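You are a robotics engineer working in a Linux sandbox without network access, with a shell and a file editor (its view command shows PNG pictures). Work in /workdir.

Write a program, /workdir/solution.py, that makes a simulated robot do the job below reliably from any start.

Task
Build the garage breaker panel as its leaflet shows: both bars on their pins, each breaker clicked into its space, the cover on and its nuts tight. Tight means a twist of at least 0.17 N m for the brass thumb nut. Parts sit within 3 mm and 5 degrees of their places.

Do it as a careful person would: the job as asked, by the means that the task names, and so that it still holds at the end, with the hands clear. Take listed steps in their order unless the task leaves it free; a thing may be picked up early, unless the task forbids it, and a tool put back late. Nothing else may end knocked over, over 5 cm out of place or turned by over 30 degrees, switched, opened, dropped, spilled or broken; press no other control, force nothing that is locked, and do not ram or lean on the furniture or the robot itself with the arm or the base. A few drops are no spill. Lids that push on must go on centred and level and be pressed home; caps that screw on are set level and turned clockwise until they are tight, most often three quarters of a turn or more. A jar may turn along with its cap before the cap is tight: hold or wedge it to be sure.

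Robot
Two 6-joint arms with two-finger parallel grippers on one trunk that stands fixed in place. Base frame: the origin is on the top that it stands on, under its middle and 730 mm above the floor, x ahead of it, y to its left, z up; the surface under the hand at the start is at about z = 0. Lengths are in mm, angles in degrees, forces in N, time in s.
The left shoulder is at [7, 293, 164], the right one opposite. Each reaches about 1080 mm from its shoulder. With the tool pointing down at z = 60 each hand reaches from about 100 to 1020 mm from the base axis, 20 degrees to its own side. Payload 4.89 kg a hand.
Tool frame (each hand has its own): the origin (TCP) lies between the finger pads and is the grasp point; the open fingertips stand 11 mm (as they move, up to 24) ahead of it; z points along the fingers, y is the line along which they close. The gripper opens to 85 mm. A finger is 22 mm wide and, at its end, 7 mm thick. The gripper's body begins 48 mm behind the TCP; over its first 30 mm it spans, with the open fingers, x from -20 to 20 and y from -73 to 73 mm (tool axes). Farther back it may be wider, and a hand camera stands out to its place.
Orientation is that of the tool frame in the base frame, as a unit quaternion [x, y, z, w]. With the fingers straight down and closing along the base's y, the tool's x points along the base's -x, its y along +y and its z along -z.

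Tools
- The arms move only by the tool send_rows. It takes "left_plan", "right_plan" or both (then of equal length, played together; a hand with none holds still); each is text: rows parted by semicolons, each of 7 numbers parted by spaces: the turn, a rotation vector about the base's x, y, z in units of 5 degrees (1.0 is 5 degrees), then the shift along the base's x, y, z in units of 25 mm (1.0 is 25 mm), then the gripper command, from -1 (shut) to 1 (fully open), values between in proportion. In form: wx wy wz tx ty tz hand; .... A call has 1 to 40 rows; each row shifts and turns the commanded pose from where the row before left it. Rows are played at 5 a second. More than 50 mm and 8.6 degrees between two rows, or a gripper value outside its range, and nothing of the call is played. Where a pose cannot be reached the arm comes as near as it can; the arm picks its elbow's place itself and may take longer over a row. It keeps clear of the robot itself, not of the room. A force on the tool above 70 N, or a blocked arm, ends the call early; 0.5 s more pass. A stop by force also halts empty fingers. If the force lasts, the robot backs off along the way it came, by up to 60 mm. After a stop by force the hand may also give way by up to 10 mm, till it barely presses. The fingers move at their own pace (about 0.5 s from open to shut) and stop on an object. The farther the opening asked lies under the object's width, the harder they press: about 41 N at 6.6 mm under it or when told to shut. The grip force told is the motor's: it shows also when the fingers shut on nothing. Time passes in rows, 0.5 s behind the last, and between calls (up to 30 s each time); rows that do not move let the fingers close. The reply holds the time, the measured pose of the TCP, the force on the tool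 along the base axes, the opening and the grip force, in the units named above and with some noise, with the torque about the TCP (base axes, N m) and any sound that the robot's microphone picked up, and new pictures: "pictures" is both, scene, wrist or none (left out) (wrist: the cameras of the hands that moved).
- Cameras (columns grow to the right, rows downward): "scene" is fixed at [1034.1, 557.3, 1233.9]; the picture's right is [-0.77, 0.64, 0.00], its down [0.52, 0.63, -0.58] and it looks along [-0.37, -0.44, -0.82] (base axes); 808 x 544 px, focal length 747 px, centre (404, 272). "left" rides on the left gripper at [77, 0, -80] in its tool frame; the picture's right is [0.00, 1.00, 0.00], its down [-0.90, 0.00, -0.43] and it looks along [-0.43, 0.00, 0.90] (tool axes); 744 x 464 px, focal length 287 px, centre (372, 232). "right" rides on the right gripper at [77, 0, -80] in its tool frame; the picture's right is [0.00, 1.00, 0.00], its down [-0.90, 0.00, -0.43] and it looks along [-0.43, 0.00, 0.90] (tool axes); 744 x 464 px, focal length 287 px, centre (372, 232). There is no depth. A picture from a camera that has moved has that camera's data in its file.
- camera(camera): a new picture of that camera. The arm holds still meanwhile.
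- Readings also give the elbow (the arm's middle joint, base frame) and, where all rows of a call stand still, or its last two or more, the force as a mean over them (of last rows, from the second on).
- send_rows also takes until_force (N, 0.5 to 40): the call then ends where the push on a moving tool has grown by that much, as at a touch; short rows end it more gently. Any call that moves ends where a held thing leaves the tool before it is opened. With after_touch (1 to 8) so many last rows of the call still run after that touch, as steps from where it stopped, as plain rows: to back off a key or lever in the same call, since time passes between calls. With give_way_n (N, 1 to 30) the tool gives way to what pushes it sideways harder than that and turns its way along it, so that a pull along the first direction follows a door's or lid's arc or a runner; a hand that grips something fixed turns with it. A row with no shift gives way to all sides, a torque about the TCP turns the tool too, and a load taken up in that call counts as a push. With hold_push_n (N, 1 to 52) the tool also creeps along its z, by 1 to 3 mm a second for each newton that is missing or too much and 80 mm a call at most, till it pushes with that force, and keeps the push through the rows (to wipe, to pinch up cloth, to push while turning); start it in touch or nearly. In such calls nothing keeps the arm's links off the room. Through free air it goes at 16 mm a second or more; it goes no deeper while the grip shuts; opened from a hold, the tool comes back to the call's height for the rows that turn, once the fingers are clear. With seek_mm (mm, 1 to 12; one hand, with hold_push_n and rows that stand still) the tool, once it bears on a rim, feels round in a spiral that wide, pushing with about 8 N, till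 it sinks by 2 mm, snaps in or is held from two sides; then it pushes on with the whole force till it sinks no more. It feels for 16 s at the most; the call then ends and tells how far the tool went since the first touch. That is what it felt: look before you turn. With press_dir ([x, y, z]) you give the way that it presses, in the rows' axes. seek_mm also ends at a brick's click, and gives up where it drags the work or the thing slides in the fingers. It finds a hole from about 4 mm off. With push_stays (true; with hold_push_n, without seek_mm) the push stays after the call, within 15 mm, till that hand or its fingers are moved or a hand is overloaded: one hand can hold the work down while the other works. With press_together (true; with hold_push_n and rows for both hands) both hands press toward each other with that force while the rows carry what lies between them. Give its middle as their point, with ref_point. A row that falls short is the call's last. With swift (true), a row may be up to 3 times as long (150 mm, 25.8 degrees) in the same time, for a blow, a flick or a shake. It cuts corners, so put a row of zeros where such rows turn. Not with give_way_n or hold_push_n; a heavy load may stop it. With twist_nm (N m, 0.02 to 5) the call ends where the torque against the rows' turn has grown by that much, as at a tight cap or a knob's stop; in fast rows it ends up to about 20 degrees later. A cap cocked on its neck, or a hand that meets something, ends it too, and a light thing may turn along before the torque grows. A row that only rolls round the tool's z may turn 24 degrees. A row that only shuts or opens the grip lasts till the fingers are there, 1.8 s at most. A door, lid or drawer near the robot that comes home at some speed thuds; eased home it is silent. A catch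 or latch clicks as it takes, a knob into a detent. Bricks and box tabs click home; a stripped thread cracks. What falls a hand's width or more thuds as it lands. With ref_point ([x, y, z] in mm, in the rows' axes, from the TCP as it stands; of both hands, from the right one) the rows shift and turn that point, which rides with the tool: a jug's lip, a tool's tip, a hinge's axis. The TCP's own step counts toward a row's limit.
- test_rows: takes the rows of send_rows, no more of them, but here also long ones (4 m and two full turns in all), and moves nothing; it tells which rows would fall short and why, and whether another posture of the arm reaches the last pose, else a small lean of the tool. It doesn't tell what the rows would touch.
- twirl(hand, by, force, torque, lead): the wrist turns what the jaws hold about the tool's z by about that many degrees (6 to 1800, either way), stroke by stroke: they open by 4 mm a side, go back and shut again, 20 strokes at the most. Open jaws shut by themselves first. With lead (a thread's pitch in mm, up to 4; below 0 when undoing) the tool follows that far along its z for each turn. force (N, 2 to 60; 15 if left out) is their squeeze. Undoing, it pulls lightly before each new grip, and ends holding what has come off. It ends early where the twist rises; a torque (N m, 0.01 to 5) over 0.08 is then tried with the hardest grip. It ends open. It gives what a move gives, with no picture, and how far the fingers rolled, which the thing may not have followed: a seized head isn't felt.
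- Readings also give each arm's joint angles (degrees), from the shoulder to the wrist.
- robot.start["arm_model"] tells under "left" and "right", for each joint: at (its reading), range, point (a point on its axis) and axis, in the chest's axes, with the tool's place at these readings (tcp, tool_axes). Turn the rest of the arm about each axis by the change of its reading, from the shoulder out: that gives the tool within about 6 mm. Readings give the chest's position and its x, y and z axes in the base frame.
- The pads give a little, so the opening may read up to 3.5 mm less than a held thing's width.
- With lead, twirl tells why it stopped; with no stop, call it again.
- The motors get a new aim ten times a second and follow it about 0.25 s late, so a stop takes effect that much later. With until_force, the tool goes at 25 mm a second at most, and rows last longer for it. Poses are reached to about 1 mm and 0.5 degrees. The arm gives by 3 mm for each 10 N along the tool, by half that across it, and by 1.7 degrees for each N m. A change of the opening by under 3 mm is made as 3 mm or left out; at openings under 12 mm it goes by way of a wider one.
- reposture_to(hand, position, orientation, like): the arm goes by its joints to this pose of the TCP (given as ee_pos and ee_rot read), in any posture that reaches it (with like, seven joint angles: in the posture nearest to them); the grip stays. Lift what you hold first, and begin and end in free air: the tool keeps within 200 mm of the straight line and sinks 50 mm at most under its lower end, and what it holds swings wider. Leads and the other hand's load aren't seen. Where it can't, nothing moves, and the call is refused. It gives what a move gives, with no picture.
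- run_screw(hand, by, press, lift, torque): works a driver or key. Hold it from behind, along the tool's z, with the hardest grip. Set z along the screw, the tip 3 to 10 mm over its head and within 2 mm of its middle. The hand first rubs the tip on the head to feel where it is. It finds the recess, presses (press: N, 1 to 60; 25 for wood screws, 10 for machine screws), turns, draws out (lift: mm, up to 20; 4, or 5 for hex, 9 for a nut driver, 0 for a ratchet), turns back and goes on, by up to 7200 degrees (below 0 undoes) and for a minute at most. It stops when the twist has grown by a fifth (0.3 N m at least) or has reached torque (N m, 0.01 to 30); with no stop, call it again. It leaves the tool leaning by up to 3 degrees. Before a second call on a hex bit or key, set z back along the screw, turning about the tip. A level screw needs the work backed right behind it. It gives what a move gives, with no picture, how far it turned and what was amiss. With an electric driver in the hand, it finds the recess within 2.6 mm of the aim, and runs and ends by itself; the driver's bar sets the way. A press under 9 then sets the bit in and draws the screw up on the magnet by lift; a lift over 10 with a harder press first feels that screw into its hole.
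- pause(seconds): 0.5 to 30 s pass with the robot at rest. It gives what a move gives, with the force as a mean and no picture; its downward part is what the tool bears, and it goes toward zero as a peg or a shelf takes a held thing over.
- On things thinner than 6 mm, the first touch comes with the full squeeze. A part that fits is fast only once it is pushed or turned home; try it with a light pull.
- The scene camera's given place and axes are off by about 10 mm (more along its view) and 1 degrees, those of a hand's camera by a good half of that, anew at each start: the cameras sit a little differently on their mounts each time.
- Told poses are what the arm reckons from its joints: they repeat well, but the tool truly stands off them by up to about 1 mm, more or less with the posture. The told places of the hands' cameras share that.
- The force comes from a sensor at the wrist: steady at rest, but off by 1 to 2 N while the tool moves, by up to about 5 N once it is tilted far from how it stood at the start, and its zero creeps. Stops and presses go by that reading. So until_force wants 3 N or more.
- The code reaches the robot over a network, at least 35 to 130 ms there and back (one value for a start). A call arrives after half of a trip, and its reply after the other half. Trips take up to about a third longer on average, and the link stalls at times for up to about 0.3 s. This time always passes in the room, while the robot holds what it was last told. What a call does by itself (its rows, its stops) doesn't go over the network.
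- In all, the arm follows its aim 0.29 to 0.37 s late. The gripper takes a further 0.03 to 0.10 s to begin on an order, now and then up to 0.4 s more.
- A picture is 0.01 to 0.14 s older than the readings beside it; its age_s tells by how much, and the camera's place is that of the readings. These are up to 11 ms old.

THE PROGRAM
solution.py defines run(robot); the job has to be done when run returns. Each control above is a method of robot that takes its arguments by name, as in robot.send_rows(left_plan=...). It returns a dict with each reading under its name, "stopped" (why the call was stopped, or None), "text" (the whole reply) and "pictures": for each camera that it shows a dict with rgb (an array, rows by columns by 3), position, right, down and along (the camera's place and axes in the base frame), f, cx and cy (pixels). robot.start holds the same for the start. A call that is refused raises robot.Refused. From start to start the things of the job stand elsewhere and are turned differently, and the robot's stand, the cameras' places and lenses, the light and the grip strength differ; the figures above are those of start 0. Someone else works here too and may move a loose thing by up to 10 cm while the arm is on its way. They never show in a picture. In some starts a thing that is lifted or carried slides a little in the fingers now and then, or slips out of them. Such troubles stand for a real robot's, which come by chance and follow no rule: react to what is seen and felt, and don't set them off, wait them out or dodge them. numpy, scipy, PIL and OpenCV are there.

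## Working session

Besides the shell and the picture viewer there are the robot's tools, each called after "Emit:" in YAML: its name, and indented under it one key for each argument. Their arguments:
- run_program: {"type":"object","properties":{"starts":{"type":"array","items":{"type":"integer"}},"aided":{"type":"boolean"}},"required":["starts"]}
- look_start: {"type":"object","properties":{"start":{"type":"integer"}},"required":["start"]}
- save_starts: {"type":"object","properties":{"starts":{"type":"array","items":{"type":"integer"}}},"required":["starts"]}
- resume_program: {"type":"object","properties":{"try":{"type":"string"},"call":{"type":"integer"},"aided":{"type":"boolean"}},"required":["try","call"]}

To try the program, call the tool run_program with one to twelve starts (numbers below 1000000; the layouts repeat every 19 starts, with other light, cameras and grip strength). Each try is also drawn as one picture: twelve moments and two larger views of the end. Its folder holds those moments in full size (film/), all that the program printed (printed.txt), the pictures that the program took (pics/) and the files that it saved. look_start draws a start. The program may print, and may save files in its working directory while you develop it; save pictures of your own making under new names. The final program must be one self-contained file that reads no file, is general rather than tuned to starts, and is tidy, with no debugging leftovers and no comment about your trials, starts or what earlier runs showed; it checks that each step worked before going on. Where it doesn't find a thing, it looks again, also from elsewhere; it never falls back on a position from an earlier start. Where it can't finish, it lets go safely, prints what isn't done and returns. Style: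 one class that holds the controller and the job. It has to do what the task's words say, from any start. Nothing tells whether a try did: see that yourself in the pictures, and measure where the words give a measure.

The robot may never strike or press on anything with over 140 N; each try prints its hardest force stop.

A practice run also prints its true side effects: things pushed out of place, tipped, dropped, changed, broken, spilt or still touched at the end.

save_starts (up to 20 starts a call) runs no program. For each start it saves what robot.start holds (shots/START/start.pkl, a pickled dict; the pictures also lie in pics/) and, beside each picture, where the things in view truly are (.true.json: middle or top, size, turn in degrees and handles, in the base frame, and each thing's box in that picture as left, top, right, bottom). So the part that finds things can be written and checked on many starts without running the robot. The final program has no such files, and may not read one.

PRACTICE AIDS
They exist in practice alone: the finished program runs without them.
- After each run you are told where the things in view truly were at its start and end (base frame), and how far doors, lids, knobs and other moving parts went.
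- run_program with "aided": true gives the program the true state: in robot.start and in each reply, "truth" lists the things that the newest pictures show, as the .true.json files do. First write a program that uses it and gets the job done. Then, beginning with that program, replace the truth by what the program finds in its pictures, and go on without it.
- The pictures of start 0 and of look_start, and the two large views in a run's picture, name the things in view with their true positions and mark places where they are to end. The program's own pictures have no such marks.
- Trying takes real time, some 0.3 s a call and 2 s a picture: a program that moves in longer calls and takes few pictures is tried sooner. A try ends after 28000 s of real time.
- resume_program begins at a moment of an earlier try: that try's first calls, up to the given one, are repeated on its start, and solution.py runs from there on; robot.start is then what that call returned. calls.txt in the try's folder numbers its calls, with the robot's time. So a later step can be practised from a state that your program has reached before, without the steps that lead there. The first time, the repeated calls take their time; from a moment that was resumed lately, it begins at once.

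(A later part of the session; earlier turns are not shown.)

```bash
cd /workdir && cat src/40_fit.py src/45_find.py
```

```text
# ---------------------------------------------------------------- fitting shapes to pictures

NO_BOXES = np.zeros((0, 15))


def visible_edges(model, place, view, others):
    """The numbers of the edge samples that a view shows, and which of them are creases."""
    eye = moved(inverse(place), view.camera[:3, 3])
    sight = unit(eye - model.edges[:, :3])
    first, second = (sight * model.edges[:, 6:9]).sum(1), (sight * model.edges[:, 9:12]).sum(1)
    crease = (first > 0.05) & (second > 0.05)
    sharp = (model.edges[:, 6:9] * model.edges[:, 9:12]).sum(1) < 0.5
    points = moved(place, model.edges[:, :3])
    shown = np.nonzero(((first * second < 0) | (crease & sharp & model.creases))
                       & within(view, project(view, points)))[0]
    blockers = np.concatenate([placed(place, model.boxes), view.robot, others])
    shown = shown[~hidden(view.camera[:3, 3], points[shown], blockers)]
    return shown, crease[shown]


def match_edges(model, place, view, shown, crease, reach):
    """For each sample: how far the picture's edge lies off, how sure that is, and the slope by the pose."""
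    rows = model.edges[shown]
    points = moved(place, rows[:, :3])
    pixels = project(view, points)
    along = unit(project(view, points + 0.1 * rows[:, 3:6] @ place[:3, :3].T) - pixels)
    normal = along[:, ::-1] * (1, -1)
    out = project(view, points + 0.1 * rows[:, 12:15] @ place[:3, :3].T) - pixels
    normal *= np.where((normal * out).sum(1) < 0, -1, 1)[:, None]
    steps = np.arange(-reach - 2, reach + 3)
    spots = pixels[:, None] + steps[:, None] * normal[:, None]
    colours = sum(sample(view.smooth, spots + k * along[:, None]) for k in (-1, 0, 1)) / 3
    inside = np.zeros(colours.shape[:2])
    for paint in set(model.paints[shown]):
        chosen = model.paints[shown] == paint
        inside[chosen] = likeness(view, colours[chosen], paint)
    slope = np.linalg.norm(colours[:, 2:] - colours[:, :-2], axis=2)
    before, middle, after = slope[:, :-2], slope[:, 1:-1], slope[:, 2:]
    contrast = middle / (np.linalg.norm(colours[:, 2:-2], axis=2) + 40)
    plain = (crease | np.isin(model.paints[shown], ("any", "wood")))[:, None]
    score = contrast ** 2 / (contrast ** 2 + 0.1 ** 2) * (middle >= before) * (middle > after)
    score *= (0.1 + 0.9 * np.maximum(inside[:, :-4], inside[:, 1:-3])) * np.where(plain, 0.8, 1 - 0.6 * inside[:, 4:])
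    best = (score * np.exp(-(steps[2:-2] / reach) ** 2)).argmax(1)
    before, middle, after, score = (a[np.arange(len(best)), best] for a in (before, middle, after, score))
    offset = best - reach + np.clip(0.5 * (after - before) / np.maximum(2 * middle - before - after, 1e-3), -1, 1)
    depth = (points - view.camera[:3, 3]) @ view.camera[:3, 2]
    pull = np.c_[normal * view.f, -(normal * (pixels - view.centre)).sum(1)] @ view.camera[:3, :3].T / depth[:, None]
    return offset, score, np.c_[pull, np.radians(np.cross(points - place[:3, 3], pull))]


def fit(model, place, views, others=NO_BOXES, reaches=(8, 6, 4, 3, 2, 2), sigma=(20,) * 6, axes=np.eye(3)):
    """Draws a model onto the pictures' edges. Gives its pose and the share of edges that are borne out.

    sigma tells how freely the pose may change: mm along and degrees about the given axes.
    """
    spread = np.kron(np.eye(2), axes) / sigma
    start, stiffness, quality = place, spread @ spread.T, 0.0
    for number, reach in enumerate(reaches):
        if number % 2 == 0:
            sights = [(view, *visible_edges(model, place, view, others)) for view in views]
        matches = [match_edges(model, place, *sight, reach) for sight in sights if len(sight[1])]
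        if sum(len(m[0]) for m in matches) < 25:
            return place, 0.0
        offset, score, slopes = map(np.concatenate, zip(*matches))
        gone, step = np.r_[difference(start, place)], np.zeros(6)
        for _ in range(4):
            weight = score / (1 + ((offset - slopes @ step) / (0.3 * reach)) ** 2)
            step = np.linalg.solve(slopes.T @ (slopes * weight[:, None]) + stiffness,
                                   slopes.T @ (weight * offset) - stiffness @ gone)
        place = pose(place[:3, 3] + step[:3], small_move(step)[:3, :3] @ place[:3, :3])
        quality = float(np.mean(score * np.exp(-((offset - slopes @ step) / 1.2) ** 2)))
    return place, quality


# ---------------------------------------------------------------- finding things

BENCH_LOW, BENCH_HIGH = np.array([40.0, -620.0]), np.array([1000.0, 620.0])
WIDE = (14, 12, 8, 5, 3, 2)
LEVEL = (30, 30, 0.1, 0.02, 0.02, 5)


def paint_picture(view, paint):
    if paint not in view.maps:
        view.maps[paint] = likeness(view, view.smooth, paint).astype(np.float32)
    return view.maps[paint]


def paint_share(views, points, *paints):
    """For each paint, the share of the views in which it shows at these points."""
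    flat = points.reshape(-1, 3).astype(np.float32)
    total, count = np.zeros((len(paints), len(flat)), np.float32), np.zeros(len(flat), np.float32)
    for view in views:
        pixels = project(view, flat)
        seen = np.nonzero(within(view, pixels, 0))[0]
        column, row = np.round(pixels[seen]).astype(int).T
        free = view.free[row, column] > 0
        seen, column, row = seen[free], column[free], row[free]
        count[seen] += 1
        for k, paint in enumerate(paints):
            total[k, seen] += paint_picture(view, paint)[row, column]
    return (total / np.maximum(count + 0.3, min(2, len(views)))).reshape(len(paints), *points.shape[:-1])


def bench_grid(cell, heights):
    axes = [np.arange(low, high, cell) for low, high in zip(BENCH_LOW, BENCH_HIGH)] + [heights]
    return np.stack(np.meshgrid(*axes, indexing="ij"), -1)


def best_spots(share, cell, pattern, count, step=3):
    """Level poses at which a pattern of rectangles (length, width, offset, weight) suits a map best."""
    size, found = int(np.hypot(*share.shape)), []
    for yaw in range(0, 360 if any(p[2] for p in pattern) else 180, step):
        rotation = turn(Z, yaw)[:2, :2]
        to_grid = np.c_[rotation, np.array(share.shape) / 2 - rotation @ (size / 2, size / 2)]
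        turned = cv2.warpAffine(share.T, to_grid, (size, size), flags=cv2.INTER_LINEAR | cv2.WARP_INVERSE_MAP)
        score = sum(weight * np.roll(cv2.blur(turned, (int(length / cell) | 1, int(width / cell) | 1)),
                                     -round(offset / cell), 0) for length, width, offset, weight in pattern)
        for _ in range(count):
            _, value, _, spot = cv2.minMaxLoc(score)
            found.append((value, BENCH_LOW + cell * (to_grid @ (*spot, 1)), yaw))
            cv2.circle(score, spot, round(pattern[0][0] / 3 / cell), -9, -1)
    spots = []
    for _, middle, yaw in sorted(found, key=lambda f: -f[0]):
        if len(spots) < count and all(np.linalg.norm(middle - s[:2, 3]) > pattern[0][0] / 3 for s in spots):
            spots.append(shift(*middle) @ turn(Z, yaw))
    return spots


def paint_map(views, paint, height, cell):
    return paint_share(views, bench_grid(cell, [height])[:, :, 0], paint)[0]


def grain_match(views, height, cell):
    """How well the views agree on the wood's grain if it lies at this height."""
    grid = bench_grid(cell, [height])[:, :, 0]
    total, power, count = np.zeros((3, *grid.shape[:2]), np.float32)
    for view in views:
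        pixels = project(view, grid)
        level = tones(sample(view.smooth, pixels))[..., 2]
        wood = within(view, pixels) & (sample(paint_picture(view, "wood") * view.free, pixels) > 0.5)
        seen = cv2.erode(wood.astype(np.uint8), np.ones((5, 5)))
        grain = np.clip(level - cv2.GaussianBlur(level, (0, 0), 1.5), -0.04, 0.04) * seen
        total, power, count = total + grain, power + grain ** 2, count + seen
    return cv2.blur(total ** 2 - power, (7, 7)) / (cv2.blur(power * (count - 1), (7, 7)) + 1e-4)


def best(fits):
    return max(fits, key=lambda f: f[1], default=(np.eye(4), 0.0))


def best_fit(model, guesses, views, others=NO_BOXES, **options):
    return best(fit(model, guess, views, others, **options) for guess in guesses)


def find_board(views):
    raised = grain_match(views, BOARD, 2.0) - grain_match(views, 0, 2.0)
    spots = best_spots(np.clip(raised, -0.3, 0.3), 2.0, [(840, 340, 0, 1)], 1, 2)
    return best_fit(SHAPES["board"], spots, views, reaches=WIDE, sigma=LEVEL)


def find_leaflet(views, board):
    pattern = [(424, 40, 20, 1.6), (540, 40, 20, -0.9), (424, 30, -15, -1), (424, 100, 70, 0.5)]
    beside = abs(moved(inverse(board), bench_grid(5.0, [0])[:, :, 0])[..., :2]) > (480, 160)
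    spots = best_spots(paint_map(views, "white", 4, 5.0) * (beside[..., 1] & ~beside[..., 0]), 5.0, pattern, 2)
    guesses = [spot @ shift(x) for spot in spots for x in (-50, -25, 0, 25, 50)]
    return best_fit(SHAPES["leaflet"], guesses, views, reaches=WIDE, sigma=LEVEL)


def find_panel(model, views):
    spots = best_spots(paint_map(views, "thing", 45, 4.0), 4.0, [(300, 170, 0, 1.6), (350, 220, 0, -1.3)], 4)
    guesses = [shift(z=BOARD) @ spot @ turn(Z, yaw) for spot in spots for yaw in (0, 180)]
    return best_fit(model, guesses, views, reaches=WIDE, sigma=LEVEL)


def peaks(volume, grid, size, least, count):
    """The places of the highest local maxima of a volume."""
    volume = ndimage.gaussian_filter(volume, (1.3, 1.3, 0.8))
    top = (volume == ndimage.maximum_filter(volume, size)) & (volume > least)
    return grid[top][np.argsort(-volume[top])][:count]


LYING = [turn(Y, 90 + pitch) @ turn(Z, roll) for pitch, roll in ((0, 0), (-15, 0), (15, 0), (0, -12), (0, 12))]
YAWS = np.array([turn(Z, yaw) for yaw in range(0, 360, 10)])


def lowest(kind, place):
    return corners(solid(kind, place))[..., 2].min()


def breaker_guesses(colour, seed, views):
    """Poses of a lying, upright or upended breaker with its cap near the seed whose top suits the pictures."""
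    volumes = paint_share(views, seed + np.moveaxis(np.mgrid[-90:91:3, -90:91:3, -90:91:3], 0, -1), colour, "dark")
    offsets = lattice(-12, 12, -12, 12, 0, 0, counts=(7, 7, 1))

    def mean(volume, points):
        cells = ((points @ YAWS[:, :3, :3].transpose(0, 2, 1))[:, None] + offsets[:, None]) / 3 + 30.5
        return volume[tuple(np.moveaxis(np.clip(cells, 0, 60).astype(int), -1, 0))].mean(-1)

    guesses = []
    for rests, count in ((LYING, 4), ([np.eye(4)], 1), ([turn(X, 90)], 1)):
        ranked = []
        for rest in (r @ shift(z=-50) for r in rests):
            for rise in {0.0} | {level - seed[2] - lowest(colour, rest) for level in (0, BOARD)}:
                if abs(rise) > 25:
                    continue
                place, score = shift(z=rise) @ rest, 0
                for volume, paint, weight in zip(volumes, (colour, "dark"), (0.8, 0.4)):
                    skin = SHAPES[colour].skin[paint]
                    top = moved(place, skin[skin[:, 3:] @ place[2, :3] > 0.7, :3])
                    low, high = top.min(0) - 7, top.max(0) + 7
                    rim = lattice(low[0], high[0], low[1], high[1], *[top[:, 2].mean()] * 2, counts=(5, 5, 1))
                    rim = rim[((rim <= low) | (rim >= high))[:, :2].any(1)]
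                    score = score + mean(volume, top) - weight * mean(volume, rim)
                ranked += [(row.max(), pose(seed + offsets[row.argmax()]) @ yaw @ place) for row, yaw in zip(score, YAWS)]
        chosen = []
        for _, guess in sorted(ranked, key=lambda r: -r[0]):
            if len(chosen) < count and all(guess[:3, 2] @ g[:3, 2] < 0.95 or abs(guess[:3, 1] @ g[:3, 1]) < 0.95
                                           for g in chosen):
                chosen.append(guess)
        guesses += chosen
    return guesses


def colour_match(kind, place, views, others):
    """The share of a part's visible surface that has the colour it should. A bar's sides mirror the bench."""
    blockers, shares = np.concatenate([solid(kind, place), others]), []
    for paint, skin in SHAPES[kind].skin.items():
        points, normals, values = moved(place, skin[:, :3]), skin[:, 3:] @ place[:3, :3].T, [0.0] * 4
        for view in views:
            eye = view.camera[:3, 3]
            facing = ((unit(eye - points) * normals).sum(1) > 0.3) & ((normals[:, 2] > 0.6) | (kind not in BARS))
            shown = points[facing & within(view, project(view, points))]
            shown = shown[~hidden(eye, shown, np.concatenate([blockers, view.robot]), 1.5)]
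            if len(shown):
                values += list(likeness(view, sample(view.smooth, project(view, shown)[None])[0], paint))
        shares.append(np.mean(values))
    return min(shares, default=1.0)


def right_way_round(colour, place, views, others, lead=0.0):
    """Of the two poses that a breaker's outline allows, the one whose toggle suits the pictures."""
    toggle = SHAPES[colour].boxes[2]
    points = toggle[:3] + lattice(-0.5, 0.5, -0.5, 0.5, -0.2, 0.7, counts=(3, 3, 3)) * toggle[3:6]
    both = [place, place @ turn(Z, 180)]
    blockers = np.concatenate([placed(place, SHAPES[colour].boxes[:2]), others])
    for view in views:
        spots = np.array([moved(option, points) for option in both])
        pixels = project(view, spots)
        unseen = hidden(view.camera[:3, 3], spots.reshape(-1, 3), np.concatenate([blockers, view.robot]))
        seen = (within(view, pixels) & ~unseen.reshape(2, -1)).all(0)
        dark = likeness(view, sample(view.smooth, pixels), "dark")
        lead += (dark[0] - dark[1]) @ seen / len(points)
    return both[int(lead < 0)]


def showing(views, point):
    return [view for view in views if within(view, project(view, point), 0)]


def solid(kind, place):
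    return placed(place, SHAPES[kind].boxes)


def rated(kind, place, views, others, **options):
    """Fits a part; its rating is the share of its edges and colours that the pictures bear out."""
    place, quality = fit(SHAPES[kind], place, views, others, **options)
    return place, quality * colour_match(kind, place, views, others)


def resting(kind, place, views, others, **options):
    """Fits a part that has to rest on the others, not float over them or stick in them."""
    place, rating = rated(kind, place, views, others, **options)
    leeway = 2 if kind == "nut" else 9 if kind in BARS else 18
    sunk, lowered = (-gap(solid(kind, shift(z=z) @ place), others) for z in (0, -leeway - 3))
    return place, rating / (1 + (max(0, sunk - 2.5) / (4 if kind in POLES else 2)) ** 2 + (max(0, 3 - lowered) / 1.5) ** 2)


def breaker_at(colour, seed, views, others):
    rough = [rated(colour, guess, views, others, reaches=(7, 5, 4, 3)) for guess in breaker_guesses(colour, seed, views)]
    return best(resting(colour, right_way_round(colour, place, views, others), views, others, reaches=(5, 4, 3, 2))
                for place, _ in sorted(rough, key=lambda f: -f[1])[:2])


NUT_TURNS = [np.eye(4), turn(X, 180)] + [yaw @ turn(X, tilt) for tilt in (34, 60, 90, 146) for yaw in YAWS[::4]]


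def facing_views(place, points, views, others, least):
    """The views that show all these points of a face that looks along the pose's z: weight and tones of each."""
    for view in views:
        eye, pixels = view.camera[:3, 3], project(view, points)
        facing = unit(eye - points.mean(0)) @ place[:3, 2]
        if facing > least and within(view, pixels).all() and not hidden(eye, points, np.r_[others, view.robot]).any():
            yield facing ** 4, tones(sample(view.smooth, pixels[None])[0])


def nut_hole(place, views, others):
    """From 0 to 1, how clearly a nut's hole shows where this pose has it; a half if it is out of sight."""
    spots, weights, values = np.c_[np.r_[[(0, 0)], circle(5.3, count=8)], np.zeros(9)], [0.05], [0.5]
    for face in (place @ shift(z=14), place @ turn(X, 180)):
        for weight, tone in facing_views(face, moved(face, spots), views, others, 0.35):
            weights.append(weight)
            values.append(np.clip((np.median(tone[1:, 2]) - tone[0, 2]) / 0.5, 0, 1))
    return np.average(values, weights=weights)


def nut_at(seed, views, others):
    def clear(place, rating):
        return place, rating * (0.3 + 0.9 * nut_hole(place, views, others))

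    level, nearest = (20, 20, 20, 0.2, 0.2, 20), sorted(views, key=lambda v: np.linalg.norm(v.camera[:3, 3] - seed))[:5]
    rough = [clear(*fit(SHAPES["nut"], pose(seed) @ rest @ shift(z=-9), nearest, others, (8, 6, 4, 3), level))
             for rest in NUT_TURNS]
    return best(clear(*resting("nut", place, views, others, reaches=(3, 3, 2, 2), sigma=level))
                for place, _ in rough[:2] + sorted(rough[2:], key=lambda f: -f[1])[:6])


def bar_marks(place, views, others):
    """Evidence for or against the holes, and the row of screws, on the face of a bar that should bear them."""
    along = np.arange(-56.0, 57)
    seen = list(facing_views(place, moved(place, np.c_[along, 0 * along, 0 * along + 12.5]), views, others, 0.5))
    if not seen:
        return np.zeros(2)
    weights, profiles = zip(*seen)
    profile, row = np.average(profiles, 0, weights), abs(along) <= 35
    hole, beside = (profile[np.isin(abs(along), xs)].mean(0) for xs in ((44, 45, 46), (37, 38, 52, 53)))
    screws = (profile[row] - profile[row].mean(0)).T @ np.exp(2j * np.pi * along[row] / 10) / row.sum()
    return sum(weights) * np.minimum(1, (np.linalg.norm(hole - beside) / 0.2 - 1, np.linalg.norm(screws) / 0.011 - 1))


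def bar_at(metal, spot, views, others):
    place, rating = resting(metal, spot @ shift(z=-6), views, others, reaches=(10, 8, 6, 4, 3, 2),
                            sigma=(20, 20, 20, 0.5, 5, 20), axes=spot[:3, :3])
    rolls = [place @ shift(z=6) @ turn(X, roll) @ shift(z=-6) for roll in (0, 90, 180, 270)]
    holes, screws = np.transpose([bar_marks(roll, views, others) for roll in rolls])
    evidence = holes + np.roll(holes, 2) + screws - np.roll(screws, 2)
    return rolls[evidence.argmax()], rating * (1 if holes.max() > 0.1 else 0.5)


def find_parts(kind, count, views, others, board):
    """Likely poses and ratings, best first, for count parts of a kind on and round the board."""
    def shares(grid, *paints):
        near = (abs(moved(inverse(board), grid[:, :, 0])[..., :2]) < (530, 400)).all(-1)
        result = np.zeros((len(paints), *grid.shape[:-1]), np.float32)
        result[:, near] = paint_share(views, grid[near], *paints)
        likely = result[0] > 0.15
        result[0, likely] *= ~inside(grid[likely], others, 3)
        return result

    fits = []
    if kind == "cover":
        pattern = [(300, 170, 0, 2.2), (340, 210, 0, -1.6), (236, 46, 0, -0.5)]
        fits = [resting(kind, shift(z=height) @ spot, views, others, reaches=WIDE + (2, 2)) for height in (8, 25, 66, 85)
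                for spot in best_spots(paint_map(views, "silver", height, 4.0), 4.0, pattern, 3)]
    elif kind in BARS:
        pattern = [(120, 12, 0, 2.2), (140, 36, 0, -1), (170, 12, 0, -1.7)]
        for height in (12, 28, 54):
            spots = best_spots(shares(bench_grid(3.0, [height]), kind)[0, :, :, 0], 3.0, pattern, 4)
            fits += [bar_at(kind, shift(z=height - 6) @ spot, showing(views, spot[:3, 3]), others) for spot in spots]
    else:
        grid = bench_grid(4.0, np.arange(6, 110, 5.0))
        share, dark = shares(grid, "brass" if kind == "nut" else kind, "dark")
        if kind != "nut":
            share *= ndimage.maximum_filter(ndimage.uniform_filter(dark, 3), 11)
        fits = [nut_at(seed, showing(views, seed), others) if kind == "nut"
                else breaker_at(kind, seed, showing(views, seed), others)
                for seed in peaks(share, grid, (7, 7, 9), 0.25, 2 * count + 3)]
    found = []
    for place, rating in sorted(fits, key=lambda f: -f[1]):
        if all(gap(solid(kind, place), solid(kind, p)) > -5 for p, _ in found):
            found.append((place, rating))
    return found
```

```bash
cd /workdir && cat src/50_grasps.py; sed -n 1,330p src/60_job.py
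```

```text
# ---------------------------------------------------------------- the leaflet, and ways to hold the parts

ROW = ("white", "blue", "red", "blue", "yellow", "green", "red", "blue", "red", "blue")


def leaflet_steps():
    """Each part with its pose in the panel, in the leaflet's order. The panel's label faces -y."""
    steps, slot = [(metal, shift(0, y, BAR_SEAT)) for metal, y in BARS.items()], 0
    for colour in ROW:
        steps.append((colour, shift((slot + POLES[colour] / 2 - 6) * PITCH, 0, SEAT)))
        slot += POLES[colour]
    return steps + [("cover", shift(z=RIM))] + [("nut", shift(x, y, NUT_SEAT)) for x, y in STUDS]


STEPS = leaflet_steps()
STEEPEST = 65


def like_turns(kind):
    """The turns about its upright axis that leave a part the same."""
    return [turn(Z, yaw) for yaw in range(0, 360, 360 if kind in POLES else 15 if kind == "nut" else 180)]


def misfit(kind, place, seat):
    """How far a part is from a seat, in mm and degrees."""
    if kind == "nut":
        return distance(place, seat)[0], np.degrees(np.arccos(min(1, place[:3, 2] @ seat[:3, 2])))
    return min((distance(place, seat @ like) for like in like_turns(kind)), key=lambda d: d[1])


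def grasp_of(tool, width, cost=0.0):
    """A grasp: the tool's pose in the part's frame, the part's width, and the opening to come with."""
    return SimpleNamespace(tool=tool, width=width, cost=cost, opening=min(OPEN, width + (14 if width < 5 else 11)))


@functools.cache
def final_grasps(kind):
    """The grasps from above with which a part can be set into the panel."""
    if kind in POLES:
        tips, width = [((2.5 if POLES[kind] == 1 else 0, 0, 42.6), 0)], 44
    elif kind in BARS:
        tips, width = [((0, 0, 2.5), 0), ((0, 0, 5), 1)], 12
    elif kind == "cover":
        tips, width = [((0, 45, 3), 0)], 4
    else:
        tips, width = [((x, 0, z), (z - 4) / 3 + abs(x) / 2) for z in (4, 6.5, 8.5) for x in (0, -2.5, 2.5)], 24.5
    return [grasp_of(like @ pose(tip) @ DOWN @ turn(Z, flip) @ shift(z=-fingertip(width)), width, cost)
            for tip, cost in tips for like in like_turns(kind) for flip in (0, 180)[:1 if kind == "nut" else 2]]


def handles(kind):
    """Pairs of faces to grip: a frame between them with y across, their half sizes along x and z, the width."""
    if kind in POLES:
        half = SHAPES[kind].boxes[0, 3]
        return [(shift(z=21), (half, 21), 74), (shift(z=50), (half - 0.5, 8), 44),
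                (shift(z=21) @ turn(Z, 90), (37, 21), 2 * half), (shift(0, 8, 29) @ turn(X, 90), (half, 14), 58)]
    if kind in BARS:
        return [(shift(z=6), (55, 6), 12), (shift(z=6.5) @ turn(X, 90), (55, 6), 13)]
    if kind == "nut":
        return [(shift(z=9), (1.5, 5), 24.5)]
    return [(shift(0, 45, 10.6), (30, 9.4), 4)]


@functools.cache
def all_grasps(kind):
    """Grasps from every side whose pads cover enough of a handle and whose hand is clear of the part."""
    grasps, boxes = [], SHAPES[kind].boxes
    middle = np.average(boxes[:, :3], axis=0, weights=boxes[:, 3:6].prod(1))
    for (centre, (half_x, half_z), width), angle in itertools.product(handles(kind), range(0, 360, 15)):
        way, hand = turn(Y, angle), gripper_boxes(width + 1.5)
        face = lattice(-half_x, half_x, 0, 0, -half_z, half_z, counts=(23, 1, 13))
        local, pad = face @ way[:3, :3], min(22, 2 * max(half_x, half_z)) * min(22, 2 * min(half_x, half_z))
        wide, deep = abs(local[:, 0]).max(), abs(local[:, 2]).max()
        for side in [s for s in (0, -3, 3, -8, 8, -20, 20, -45, 45) if abs(s) < max(wide, 4)]:
            for depth in np.arange(deep - 2.5, -deep, -max(2, deep / 5)):
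                touched = (abs(local[:, 0] - side) < 11) & (local[:, 2] < depth) & (local[:, 2] > depth - 37)
                covered = min(1.0, touched.mean() * 4 * half_x * half_z / pad)
                if covered < 0.4:
                    continue
                lever = np.linalg.norm(moved(centre, face[touched].mean(0)) - middle)
                cost = 3 * (1 - covered) + lever / 15 + 0.6 * (angle % 90 > 0) + abs(side) / 30
                for flip in (0, 180):
                    tool = centre @ way @ shift(side, 0, depth - fingertip(width)) @ turn(Z, flip)
                    if gap(placed(tool, hand), boxes, 2) > 0.5:
                        grasps.append(grasp_of(tool, width, cost))
    likes = like_turns(kind)[:12]
    return [grasp_of(like @ g.tool, g.width, g.cost) for g in grasps for like in likes]


@functools.cache
def sweep(width, opening, back):
    """The room that a gripper takes as it comes in along its z from so far back, and shuts."""
    stages = [placed(shift(z=-z), gripper_boxes(opening)) for z in np.arange(0, back + 1, 25)]
    return np.concatenate([gripper_boxes(width + 1)[:6], *stages])


def can_pass(grasp, final):
    """Whether one hand can take a part by the final grasp while the other holds it."""
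    if grasp.tool[:3, 2] @ final.tool[:3, 2] > 0.3:
        return False
    return gap(*(placed(g.tool, sweep(g.width, g.opening, 50)) for g in (grasp, final)), 5) > 3


def rests(kind):
    """The ways in which a part can be stood on a level top, upright first."""
    turns = [np.eye(4)]
    if kind in POLES:
        turns += [turn(Y, 90), turn(Y, -90)]
    elif kind != "cover":
        turns += [turn(X, 90) @ like for like in like_turns(kind)] + [turn(X, 180)]
    middle = SHAPES[kind].boxes[0, :3]
    return [shift(z=-lowest(kind, t @ pose(-middle))) @ t @ pose(-middle) for t in turns]


def quarter_turns(place):
    """By how many quarter turns a part is off upright; one that merely leans counts a half."""
    lean = np.degrees(np.arccos(np.clip(place[2, 2], -1, 1)))
    return 0.5 if 12 < lean < 45 else round(lean / 90)


@functools.cache
def passing_grasps(kind):
    """The grasps from which the other hand can take a breaker over."""
    return [g for g in all_grasps(kind) if kind in POLES and any(can_pass(g, final) for final in final_grasps(kind))]


def can_stand(grasp, rest):
    """Whether a part held so can be stood on a level top in this way."""
    upward = (rest @ grasp.tool)[2]
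    if upward[2] > -np.cos(np.radians(STEEPEST)) or abs(upward[1]) > 0.3:
        return False
    return (corners(sweep(grasp.width, grasp.opening, 0)) @ upward[:3]).min() + upward[3] > 2


def settled(kind, place, ground):
    """A fitted pose, made level if it nearly is, and set on the ground if it nearly touches it."""
    axis = place[:3, abs(place[2, :3]).argmax()]
    error = np.degrees(np.cross(axis * np.sign(axis[2]), Z))
    if np.linalg.norm(error) < (8 if kind == "nut" else 2.5):
        place = turned_about(place, moved(place, SHAPES[kind].boxes[0, :3]), error, 1)
    apart = gap(solid(kind, place), ground)
    return shift(z=-apart) @ place if abs(apart) < 2.5 else place


# ---------------------------------------------------------------- the job

PARK = {"left": shift(450, 410, 380) @ DOWN, "right": shift(450, -410, 380) @ DOWN}
SURVEY = ((430, 300, 0, 10), (560, 250, 0, 10), (520, 290, -80, 0), (570, 30, 0, 15), (530, 40, 80, 5), (380, 60, 0, 5))
TABLE = box(-300, 1500, -1200, 1200, -200, 0)[None]
STANDOFF, HOVER, THREAD, TWIST = 80.0, 95.0, 6.0, 0.27
LEAST_RATING, SURE_RATING = 0.13, 0.22
# How much wider than a part the fingers open in the panel; from what height it is felt into its seat, and to what.
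RELEASE = {"silver": 4.5, "copper": 4.5, "cover": 9}
ENTRY = {"silver": (15, 3), "copper": (15, 3), "cover": (21, 3), "nut": (19, THREAD + 3)}
NUDGES = [(0, 0)] + [tuple(p) for radius in (1.2, 2.4) for p in circle(radius, count=6)]


def plan_of(cost, part, hand, grasp, final=None, meeting=None, spot=None):
    """A part is taken by a hand, and then set in, passed to the other hand at a meeting, or left on a spot."""
    return SimpleNamespace(cost=cost, part=part, hand=hand, grasp=grasp, final=final, meeting=meeting, spot=spot)


class PanelJob:
    """Finds the parts, plans how to hold each, and builds them into the panel."""

    def __init__(self, robot):
        self.robot, self.reading = robot, robot.start
        self.troubles = (RuntimeError, robot.Refused)
        chest = np.array(robot.start["chest position"])
        self.arms = {hand: (chest + robot.start["arm_model"][hand]["point"][0], side)
                     for hand, side in zip(HANDS, (-1, 1))}
        self.parked = {hand: np.r_[arm_forward(*arm, arm_inverse(*arm, PARK[hand]))[1],
                                   placed(PARK[hand], gripper_boxes(OPEN))] for hand, arm in self.arms.items()}
        self.opening = dict.fromkeys(HANDS, OPEN)
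        self.held = dict.fromkeys(HANDS)
        self.mounts = dict.fromkeys(HANDS, np.eye(4))
        self.random = np.random.default_rng(0)
        self.board = self.panel = self.bare_wood = None
        self.ground, self.room = TABLE, NO_BOXES
        self.loose, self.fitted = [], []
        self.assembly = joined([(SHAPES["panel"], np.eye(4))])
        self.snapped = False

    # ------------------------------------------------------------ what is where

    def tool(self, hand):
        return pose(self.reading[f"{hand}_ee_pos"], Rotation.from_quat(self.reading[f"{hand}_ee_rot"]).as_matrix())

    def joints(self, hand):
        return np.delete(self.reading[f"{hand}_joint angles"], 2)

    def width(self, hand):
        return float(np.clip(self.reading[f"{hand}_grip_width"], 0, OPEN))

    def hand_boxes(self, hand):
        """The gripper and what it holds, in the tool's frame."""
        part = self.held[hand]
        if part:
            return np.concatenate([gripper_boxes(part.width), solid(part.kind, part.grip)])
        return np.concatenate([gripper_boxes(self.width(hand)), gripper_boxes(self.opening[hand])])

    def arm_boxes(self, hand):
        links = arm_forward(*self.arms[hand], self.joints(hand))[1]
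        return np.concatenate([links, placed(self.tool(hand), self.hand_boxes(hand))])

    def parts_boxes(self, *without):
        return np.concatenate([NO_BOXES] + [solid(p.kind, p.place) for p in self.loose
                                            if all(p is not other for other in without)])

    def things(self, *without):
        """All that stands on the ground, as boxes."""
        panel = NO_BOXES if self.panel is None else placed(self.panel, self.assembly.boxes)
        return np.concatenate([self.room, panel, self.parts_boxes(*without)])

    def scenery(self, *without):
        return np.concatenate([self.ground, self.things(*without)])

    def forget(self, part):
        self.loose = [p for p in self.loose if p is not part]

    # ------------------------------------------------------------ moving

    def note(self, reply):
        """Takes in a reply and gives the reason for its stop, if any. Notices what has left the fingers."""
        self.reading = reply
        self.snapped |= "heard: snap" in reply["text"]
        for hand, part in self.held.items():
            if part and not self.holds(hand, part.width):
                self.held[hand] = None
                raise RuntimeError(f"the {part.kind} part slipped out of the {hand} hand")
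        return reply["stopped"]

    def holds(self, hand, width):
        return max(1.5, width - 4.5) < self.width(hand) < width + 3

    def send(self, hand, path, still=0, **options):
        """Plays a list of poses from where the tool is, then rows at rest."""
        poses = [self.tool(hand), *path]
        rows = [np.r_[rotation / 5, way / 25] for way, rotation in map(difference, poses, poses[1:])]
        rows = [" ".join(f"{value:.4f}" for value in (*row, 2 * self.opening[hand] / OPEN - 1))
                for row in rows + [np.zeros(6)] * still]
        for first in range(0, len(rows), 40):
            stop = self.note(self.robot.send_rows(**{f"{hand}_plan": ";".join(rows[first:first + 40])}, **options))
            if stop:
                return stop
        return None

    def grip(self, hand, opening):
        self.opening[hand] = float(np.clip(opening, 0, OPEN))
        self.send(hand, [], still=2)

    def move(self, hand, goal, step=30.0, still=1, **options):
        """Goes straight to a pose. Tells whether something stopped it."""
        return bool(self.send(hand, line(self.tool(hand), goal, step), still, **options))

    def steady(self, hand, goal):
        """Goes straight to a pose close by, as exactly as the readings allow."""
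        for _ in range(3):
            way, angle = distance(self.tool(hand), goal)
            if way < 0.3 and angle < 0.15:
                break
            self.move(hand, goal, step=10.0)

    def reach(self, hand, tool, obstacles):
        """The joint angles for a tool pose at which the arm is clear of the obstacles, its hand and the other arm."""
        joints = arm_inverse(*self.arms[hand], tool)
        if joints is not None:
            links, gripper = arm_forward(*self.arms[hand], joints)[1], placed(tool, sweep(OPEN, OPEN, 0))
            if (gap(links, obstacles, 7) > 6 and gap(gripper, links[:3], 16) > 15
                    and gap(np.r_[links, gripper], self.parked[OTHER[hand]], 26) > 25):
                return joints
        return None

    def detours(self, hand, start, goal):
        """Lists of postures to pass through on a way: none, raised ones, then any between here and home."""
        yield []
        for rise in (40, 90, 160):
            first, last = (arm_inverse(*self.arms[hand], shift(z=rise) @ end) for end in (start, goal))
            yield from (vias for vias in ([first], [last], [first, last]) if all(v is not None for v in vias))
        ends = [arm_inverse(*self.arms[hand], end) for end in (start, goal, PARK[hand])]
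        ends = np.array([end for end in ends if end is not None])
        for count in np.repeat((1, 2), 150):
            shares = self.random.dirichlet(np.ones(len(ends)), (count, 6))
            vias = (shares * ends.T).sum(-1) + self.random.normal(0, 12, (count, 6))
            yield list(np.clip(vias, JOINT_LOW, JOINT_HIGH))

    def route(self, hand, goal):
        """Poses along a way by the joints that keeps clear of everything and does not dip."""
        arm, own, start = self.arms[hand], self.hand_boxes(hand), self.tool(hand)
        ends = [self.joints(hand), arm_inverse(*arm, goal)]
        if ends[1] is None:
            raise RuntimeError(f"the {hand} hand cannot reach that far")
        obstacles = np.concatenate([self.things(), self.arm_boxes(OTHER[hand])])

        def clearances(joints):
            tool, links = arm_forward(*arm, joints)
            boxes = placed(tool, own)
            return np.array([gap(boxes, obstacles, 25), gap(links, obstacles, 12), gap(boxes, links[:3], 20),
                             min(corners(boxes)[..., 2].min(), 275 if self.board is None else 100)])

        least = np.minimum(*map(clearances, ends)) - (2, 1, 2, 8)
        step = 30.0 if self.held[hand] else 47.0
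        for vias in self.detours(hand, start, goal):
            postures = [ends[0], *vias, ends[1]]
            fine = np.concatenate([np.linspace(a, b, 2 + int(abs(b - a).max()))[1:]
                                   for a, b in zip(postures, postures[1:])])
            if all((clearances(joints) >= least).all() for joints in self.random.permutation(fine[::2])):
                path, tools = [start], [arm_forward(*arm, joints)[0] for joints in fine[:-1]] + [goal]
                for tool, following in zip(tools, tools[1:]):
                    if (np.array(distance(path[-1], following)) > (step, 8.3)).any():
                        path += line(path[-1], tool)
                return path[1:] + line(path[-1], goal)
        raise RuntimeError(f"no clear way for the {hand} hand")

    def travel(self, hand, goal, opening=None):
        if opening is not None:
            self.opening[hand] = opening
        stop = self.send(hand, self.route(hand, goal), still=2)
        if stop or (np.array(distance(self.tool(hand), goal)) > (8, 3)).any():
            raise RuntimeError(f"the {hand} hand did not arrive: {stop}")

    def park(self, hand):
        if distance(self.tool(hand), PARK[hand])[0] > 20:
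            self.travel(hand, PARK[hand])

    def back_off(self, hand):
        self.move(hand, self.tool(hand) @ shift(z=-STANDOFF), still=2)

    # ------------------------------------------------------------ looking

    def view_of(self, hand, picture):
        boxes = [placed(self.tool(h), gripper_boxes(self.width(h))) for h in HANDS] + [self.arm_boxes(OTHER[hand])[:6]]
        return take_view(picture, hand, np.concatenate(boxes), self.mounts[hand])

    def look(self, hand):
        return self.view_of(hand, self.robot.camera(camera=hand)["pictures"][hand])

    def survey(self, spread):
        """Pictures of the whole bench from both hands; spread scatters the places they are taken from."""
        views = []
        for hand, sign in zip(HANDS, (1, -1)):
            self.park(OTHER[hand])
            for entry in SURVEY:
                x, y, yaw, tilt = entry + spread * self.random.uniform(-1, 1, 4) * (60, 60, 30, 8)
                goal = shift(x, sign * y, 310 - 30 * spread) @ turn(Z, sign * yaw) @ turn(Y, tilt) @ DOWN
                clear = gap(placed(goal, gripper_boxes(OPEN)), self.room) > 25
                if clear and self.reach(hand, goal, self.room) is not None:
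                    self.travel(hand, goal, OPEN)
                    views.append(self.look(hand))
            self.park(hand)
        return views

    def get_bearings(self):
        """Calibrates the cameras and finds the board, the leaflet and the parts."""
        views = [self.view_of(hand, self.robot.start["pictures"][hand]) for hand in HANDS]
        for hand in sorted(HANDS, key=lambda h: -abs(self.tool(h)[1, 3])):
            self.move(hand, shift(z=PARK[hand][2, 3] - self.tool(hand)[2, 3]) @ self.tool(hand))
            self.park(hand)
        for spread in (0, 0.3, 0.3):
            views += self.survey(spread)
            self.mounts = calibrate(views)
            for view in views:
                mount_view(view, self.mounts[view.hand])
            board, quality = find_board(views)
            leaflet, leaflet_quality = find_leaflet(views, board)
            if min(quality, leaflet_quality / 2) > 0.15:
                break
        else:
            raise RuntimeError("the board and the leaflet were not found")
        beyond = [box(s * near, s * 1200, -900, 900, 0, top) for s in (-1, 1) for near, top in ((540, 155), (600, 275))]
        self.board = board
        self.room = np.concatenate([solid("leaflet", leaflet), placed(board, np.array(beyond))])
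        self.ground = np.concatenate([TABLE, solid("board", board)])
        self.take_stock(views)
        for part in self.loose:
            if part.kind in (*BARS, "cover") and part.place[2, 3] > BOARD + 4:
                length, breadth = (35, 16) if part.kind in BARS else (110, 70)
                blocks = box(-length, length, -breadth, breadth, BOARD - part.place[2, 3], 0)
                self.ground = np.concatenate([self.ground, placed(part.place, blocks[None])])

    def review(self, views, parts):
        """Refits those of the parts that the views show, and forgets any that is no longer there."""
        for part in parts:
            others, near = self.scenery(part), showing(views, part.place[:3, 3])
            if sum(len(visible_edges(SHAPES[part.kind], part.place, view, others)[0]) for view in near) >= 30:
                freedom = 5 if len(near) > 1 and part.kind in POLES else 0.2
                place, rating = rated(part.kind, part.place, near, others, sigma=(8, 8, freedom, freedom, freedom, 8))
                if rating < LEAST_RATING:
                    self.forget(part)
                else:
                    part.place = settled(part.kind, place, self.ground)

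    def close_looks(self, point):
        """Pictures of a point from close above it, from up to three sides."""
        views, things = [], self.things()
        for hand, yaw in itertools.product(sorted(HANDS, key=lambda h: self.arms[h][1] * point[1]), (-70, 70, 0, 160)):
            goal = shift(*point[:2], 135) @ turn(Z, yaw) @ DOWN
            clear = gap(placed(goal, gripper_boxes(OPEN)), things) > 20
            if len(views) < 3 and clear and self.reach(hand, goal, things) is not None:
                self.park(OTHER[hand])
                self.travel(hand, goal, OPEN)
                views.append(self.look(hand))
        return views

    def inspect(self, kind, point):
        """Looks closely for a part of this kind round a point, and adds it to the known ones."""
        views = self.close_looks(point)
        if len(views) > 1:
            place, rating = best((place, rating) for place, rating in find_parts(kind, 1, views, self.scenery(), self.board)
                                 if np.linalg.norm(solid(kind, place)[0, :3] - point) < 60)
            if rating > LEAST_RATING:
                self.loose.append(SimpleNamespace(kind=kind, place=settled(kind, place, self.ground)))

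    def missing(self, kind):
        return sum(k == kind for k, _ in STEPS[len(self.fitted):]) - sum(part.kind == kind for part in self.loose)

    def take_stock(self, views):
        """Finds the panel, checks the known parts, and searches for those that are missing."""
        panel, quality = find_panel(self.assembly, views)
        if quality < 0.2:
            raise RuntimeError("the panel was not found")
        self.panel = panel
        self.review(views, self.loose)
        self.bare_wood, doubtful = paint_map(views, "wood", BOARD / 2, 5.0), []
        for kind in ("cover", *POLES, *BARS, "nut"):
            count = self.missing(kind)
            found = find_parts(kind, count, views, self.scenery(), self.board)[:count + 2] if count else []
            for place, rating in found:
                if rating > SURE_RATING and self.missing(kind):
                    self.loose.append(SimpleNamespace(kind=kind, place=place))
                elif rating > 0.02:
                    doubtful.append((kind, solid(kind, place)[0, :3]))
        self.review(views, self.loose)
        for kind, point in doubtful:
            if self.missing(kind):
                self.inspect(kind, point)

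    def gauge(self, hand, view):
        """Measures how the held part sits in the fingers; it may have slid or swung between the pads."""
        part, tool = self.held[hand], self.tool(hand)
        slides = [shift(x, 0, z) for x, z in ((0, 0), (0, 6), (0, 12), (6, 0), (-6, 0))] + [turn(Y, 14), turn(Y, -14)]
        place, rating = best(rated(part.kind, tool @ slide @ part.grip, [view], NO_BOXES, reaches=(10, 8, 5, 4, 3, 2),
                                   sigma=(5, 0.3, 5, 0.1, 3, 0.1), axes=tool[:3, :3]) for slide in slides)
        if rating < LEAST_RATING:
            raise RuntimeError(f"the {part.kind} part is not seen in the {hand} hand")
        part.grip = inverse(tool) @ place

    def sight(self, hand, view, seat):
        """Where a seat in the panel lies as this view shows it, so that the arm's own error drops out."""
        part = self.held[hand]
        others = np.concatenate([self.parts_boxes(), solid(part.kind, self.tool(hand) @ part.grip) if part else NO_BOXES])
        panel, quality = fit(self.assembly, self.panel, [view], others, (6, 5, 4, 3, 2, 2), (3, 3, 0.1, 0.03, 0.03, 2))
        if quality < 0.15 or distance(panel, self.panel)[0] > 6:
            raise RuntimeError("the panel is not where it was")
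        if abs(seat[2, 3] - NUT_SEAT) < 0.1 and part:
            stud, quality = fit(SHAPES["stud"], panel @ seat, [view], others, (4, 3, 2, 2), (1, 1) + (0.01,) * 4)
            if quality > 0.3:
                return stud
        return panel @ seat

    # ------------------------------------------------------------ planning

    def picks(self, place, grasps, things, hands=HANDS, enough=16):
        """Costs, hands and grasps with which a part at this pose can be taken or left, the easiest first."""
        found = []
        tilts = np.degrees(np.arccos(np.clip([-place[2, :3] @ g.tool[:3, 2] for g in grasps], -1, 1)))
        for k in sorted(np.nonzero(tilts <= STEEPEST)[0], key=lambda k: grasps[k].cost + tilts[k] / 25):
            tool = place @ grasps[k].tool
            for extra, opening in ((0, grasps[k].opening), (1, grasps[k].width + 6)):
                boxes = placed(tool, sweep(grasps[k].width, opening, STANDOFF))
                room = gap(boxes, things, 8) if gap(boxes, self.ground, 2) > 1.4 else 0
                if room > 1.4:
```

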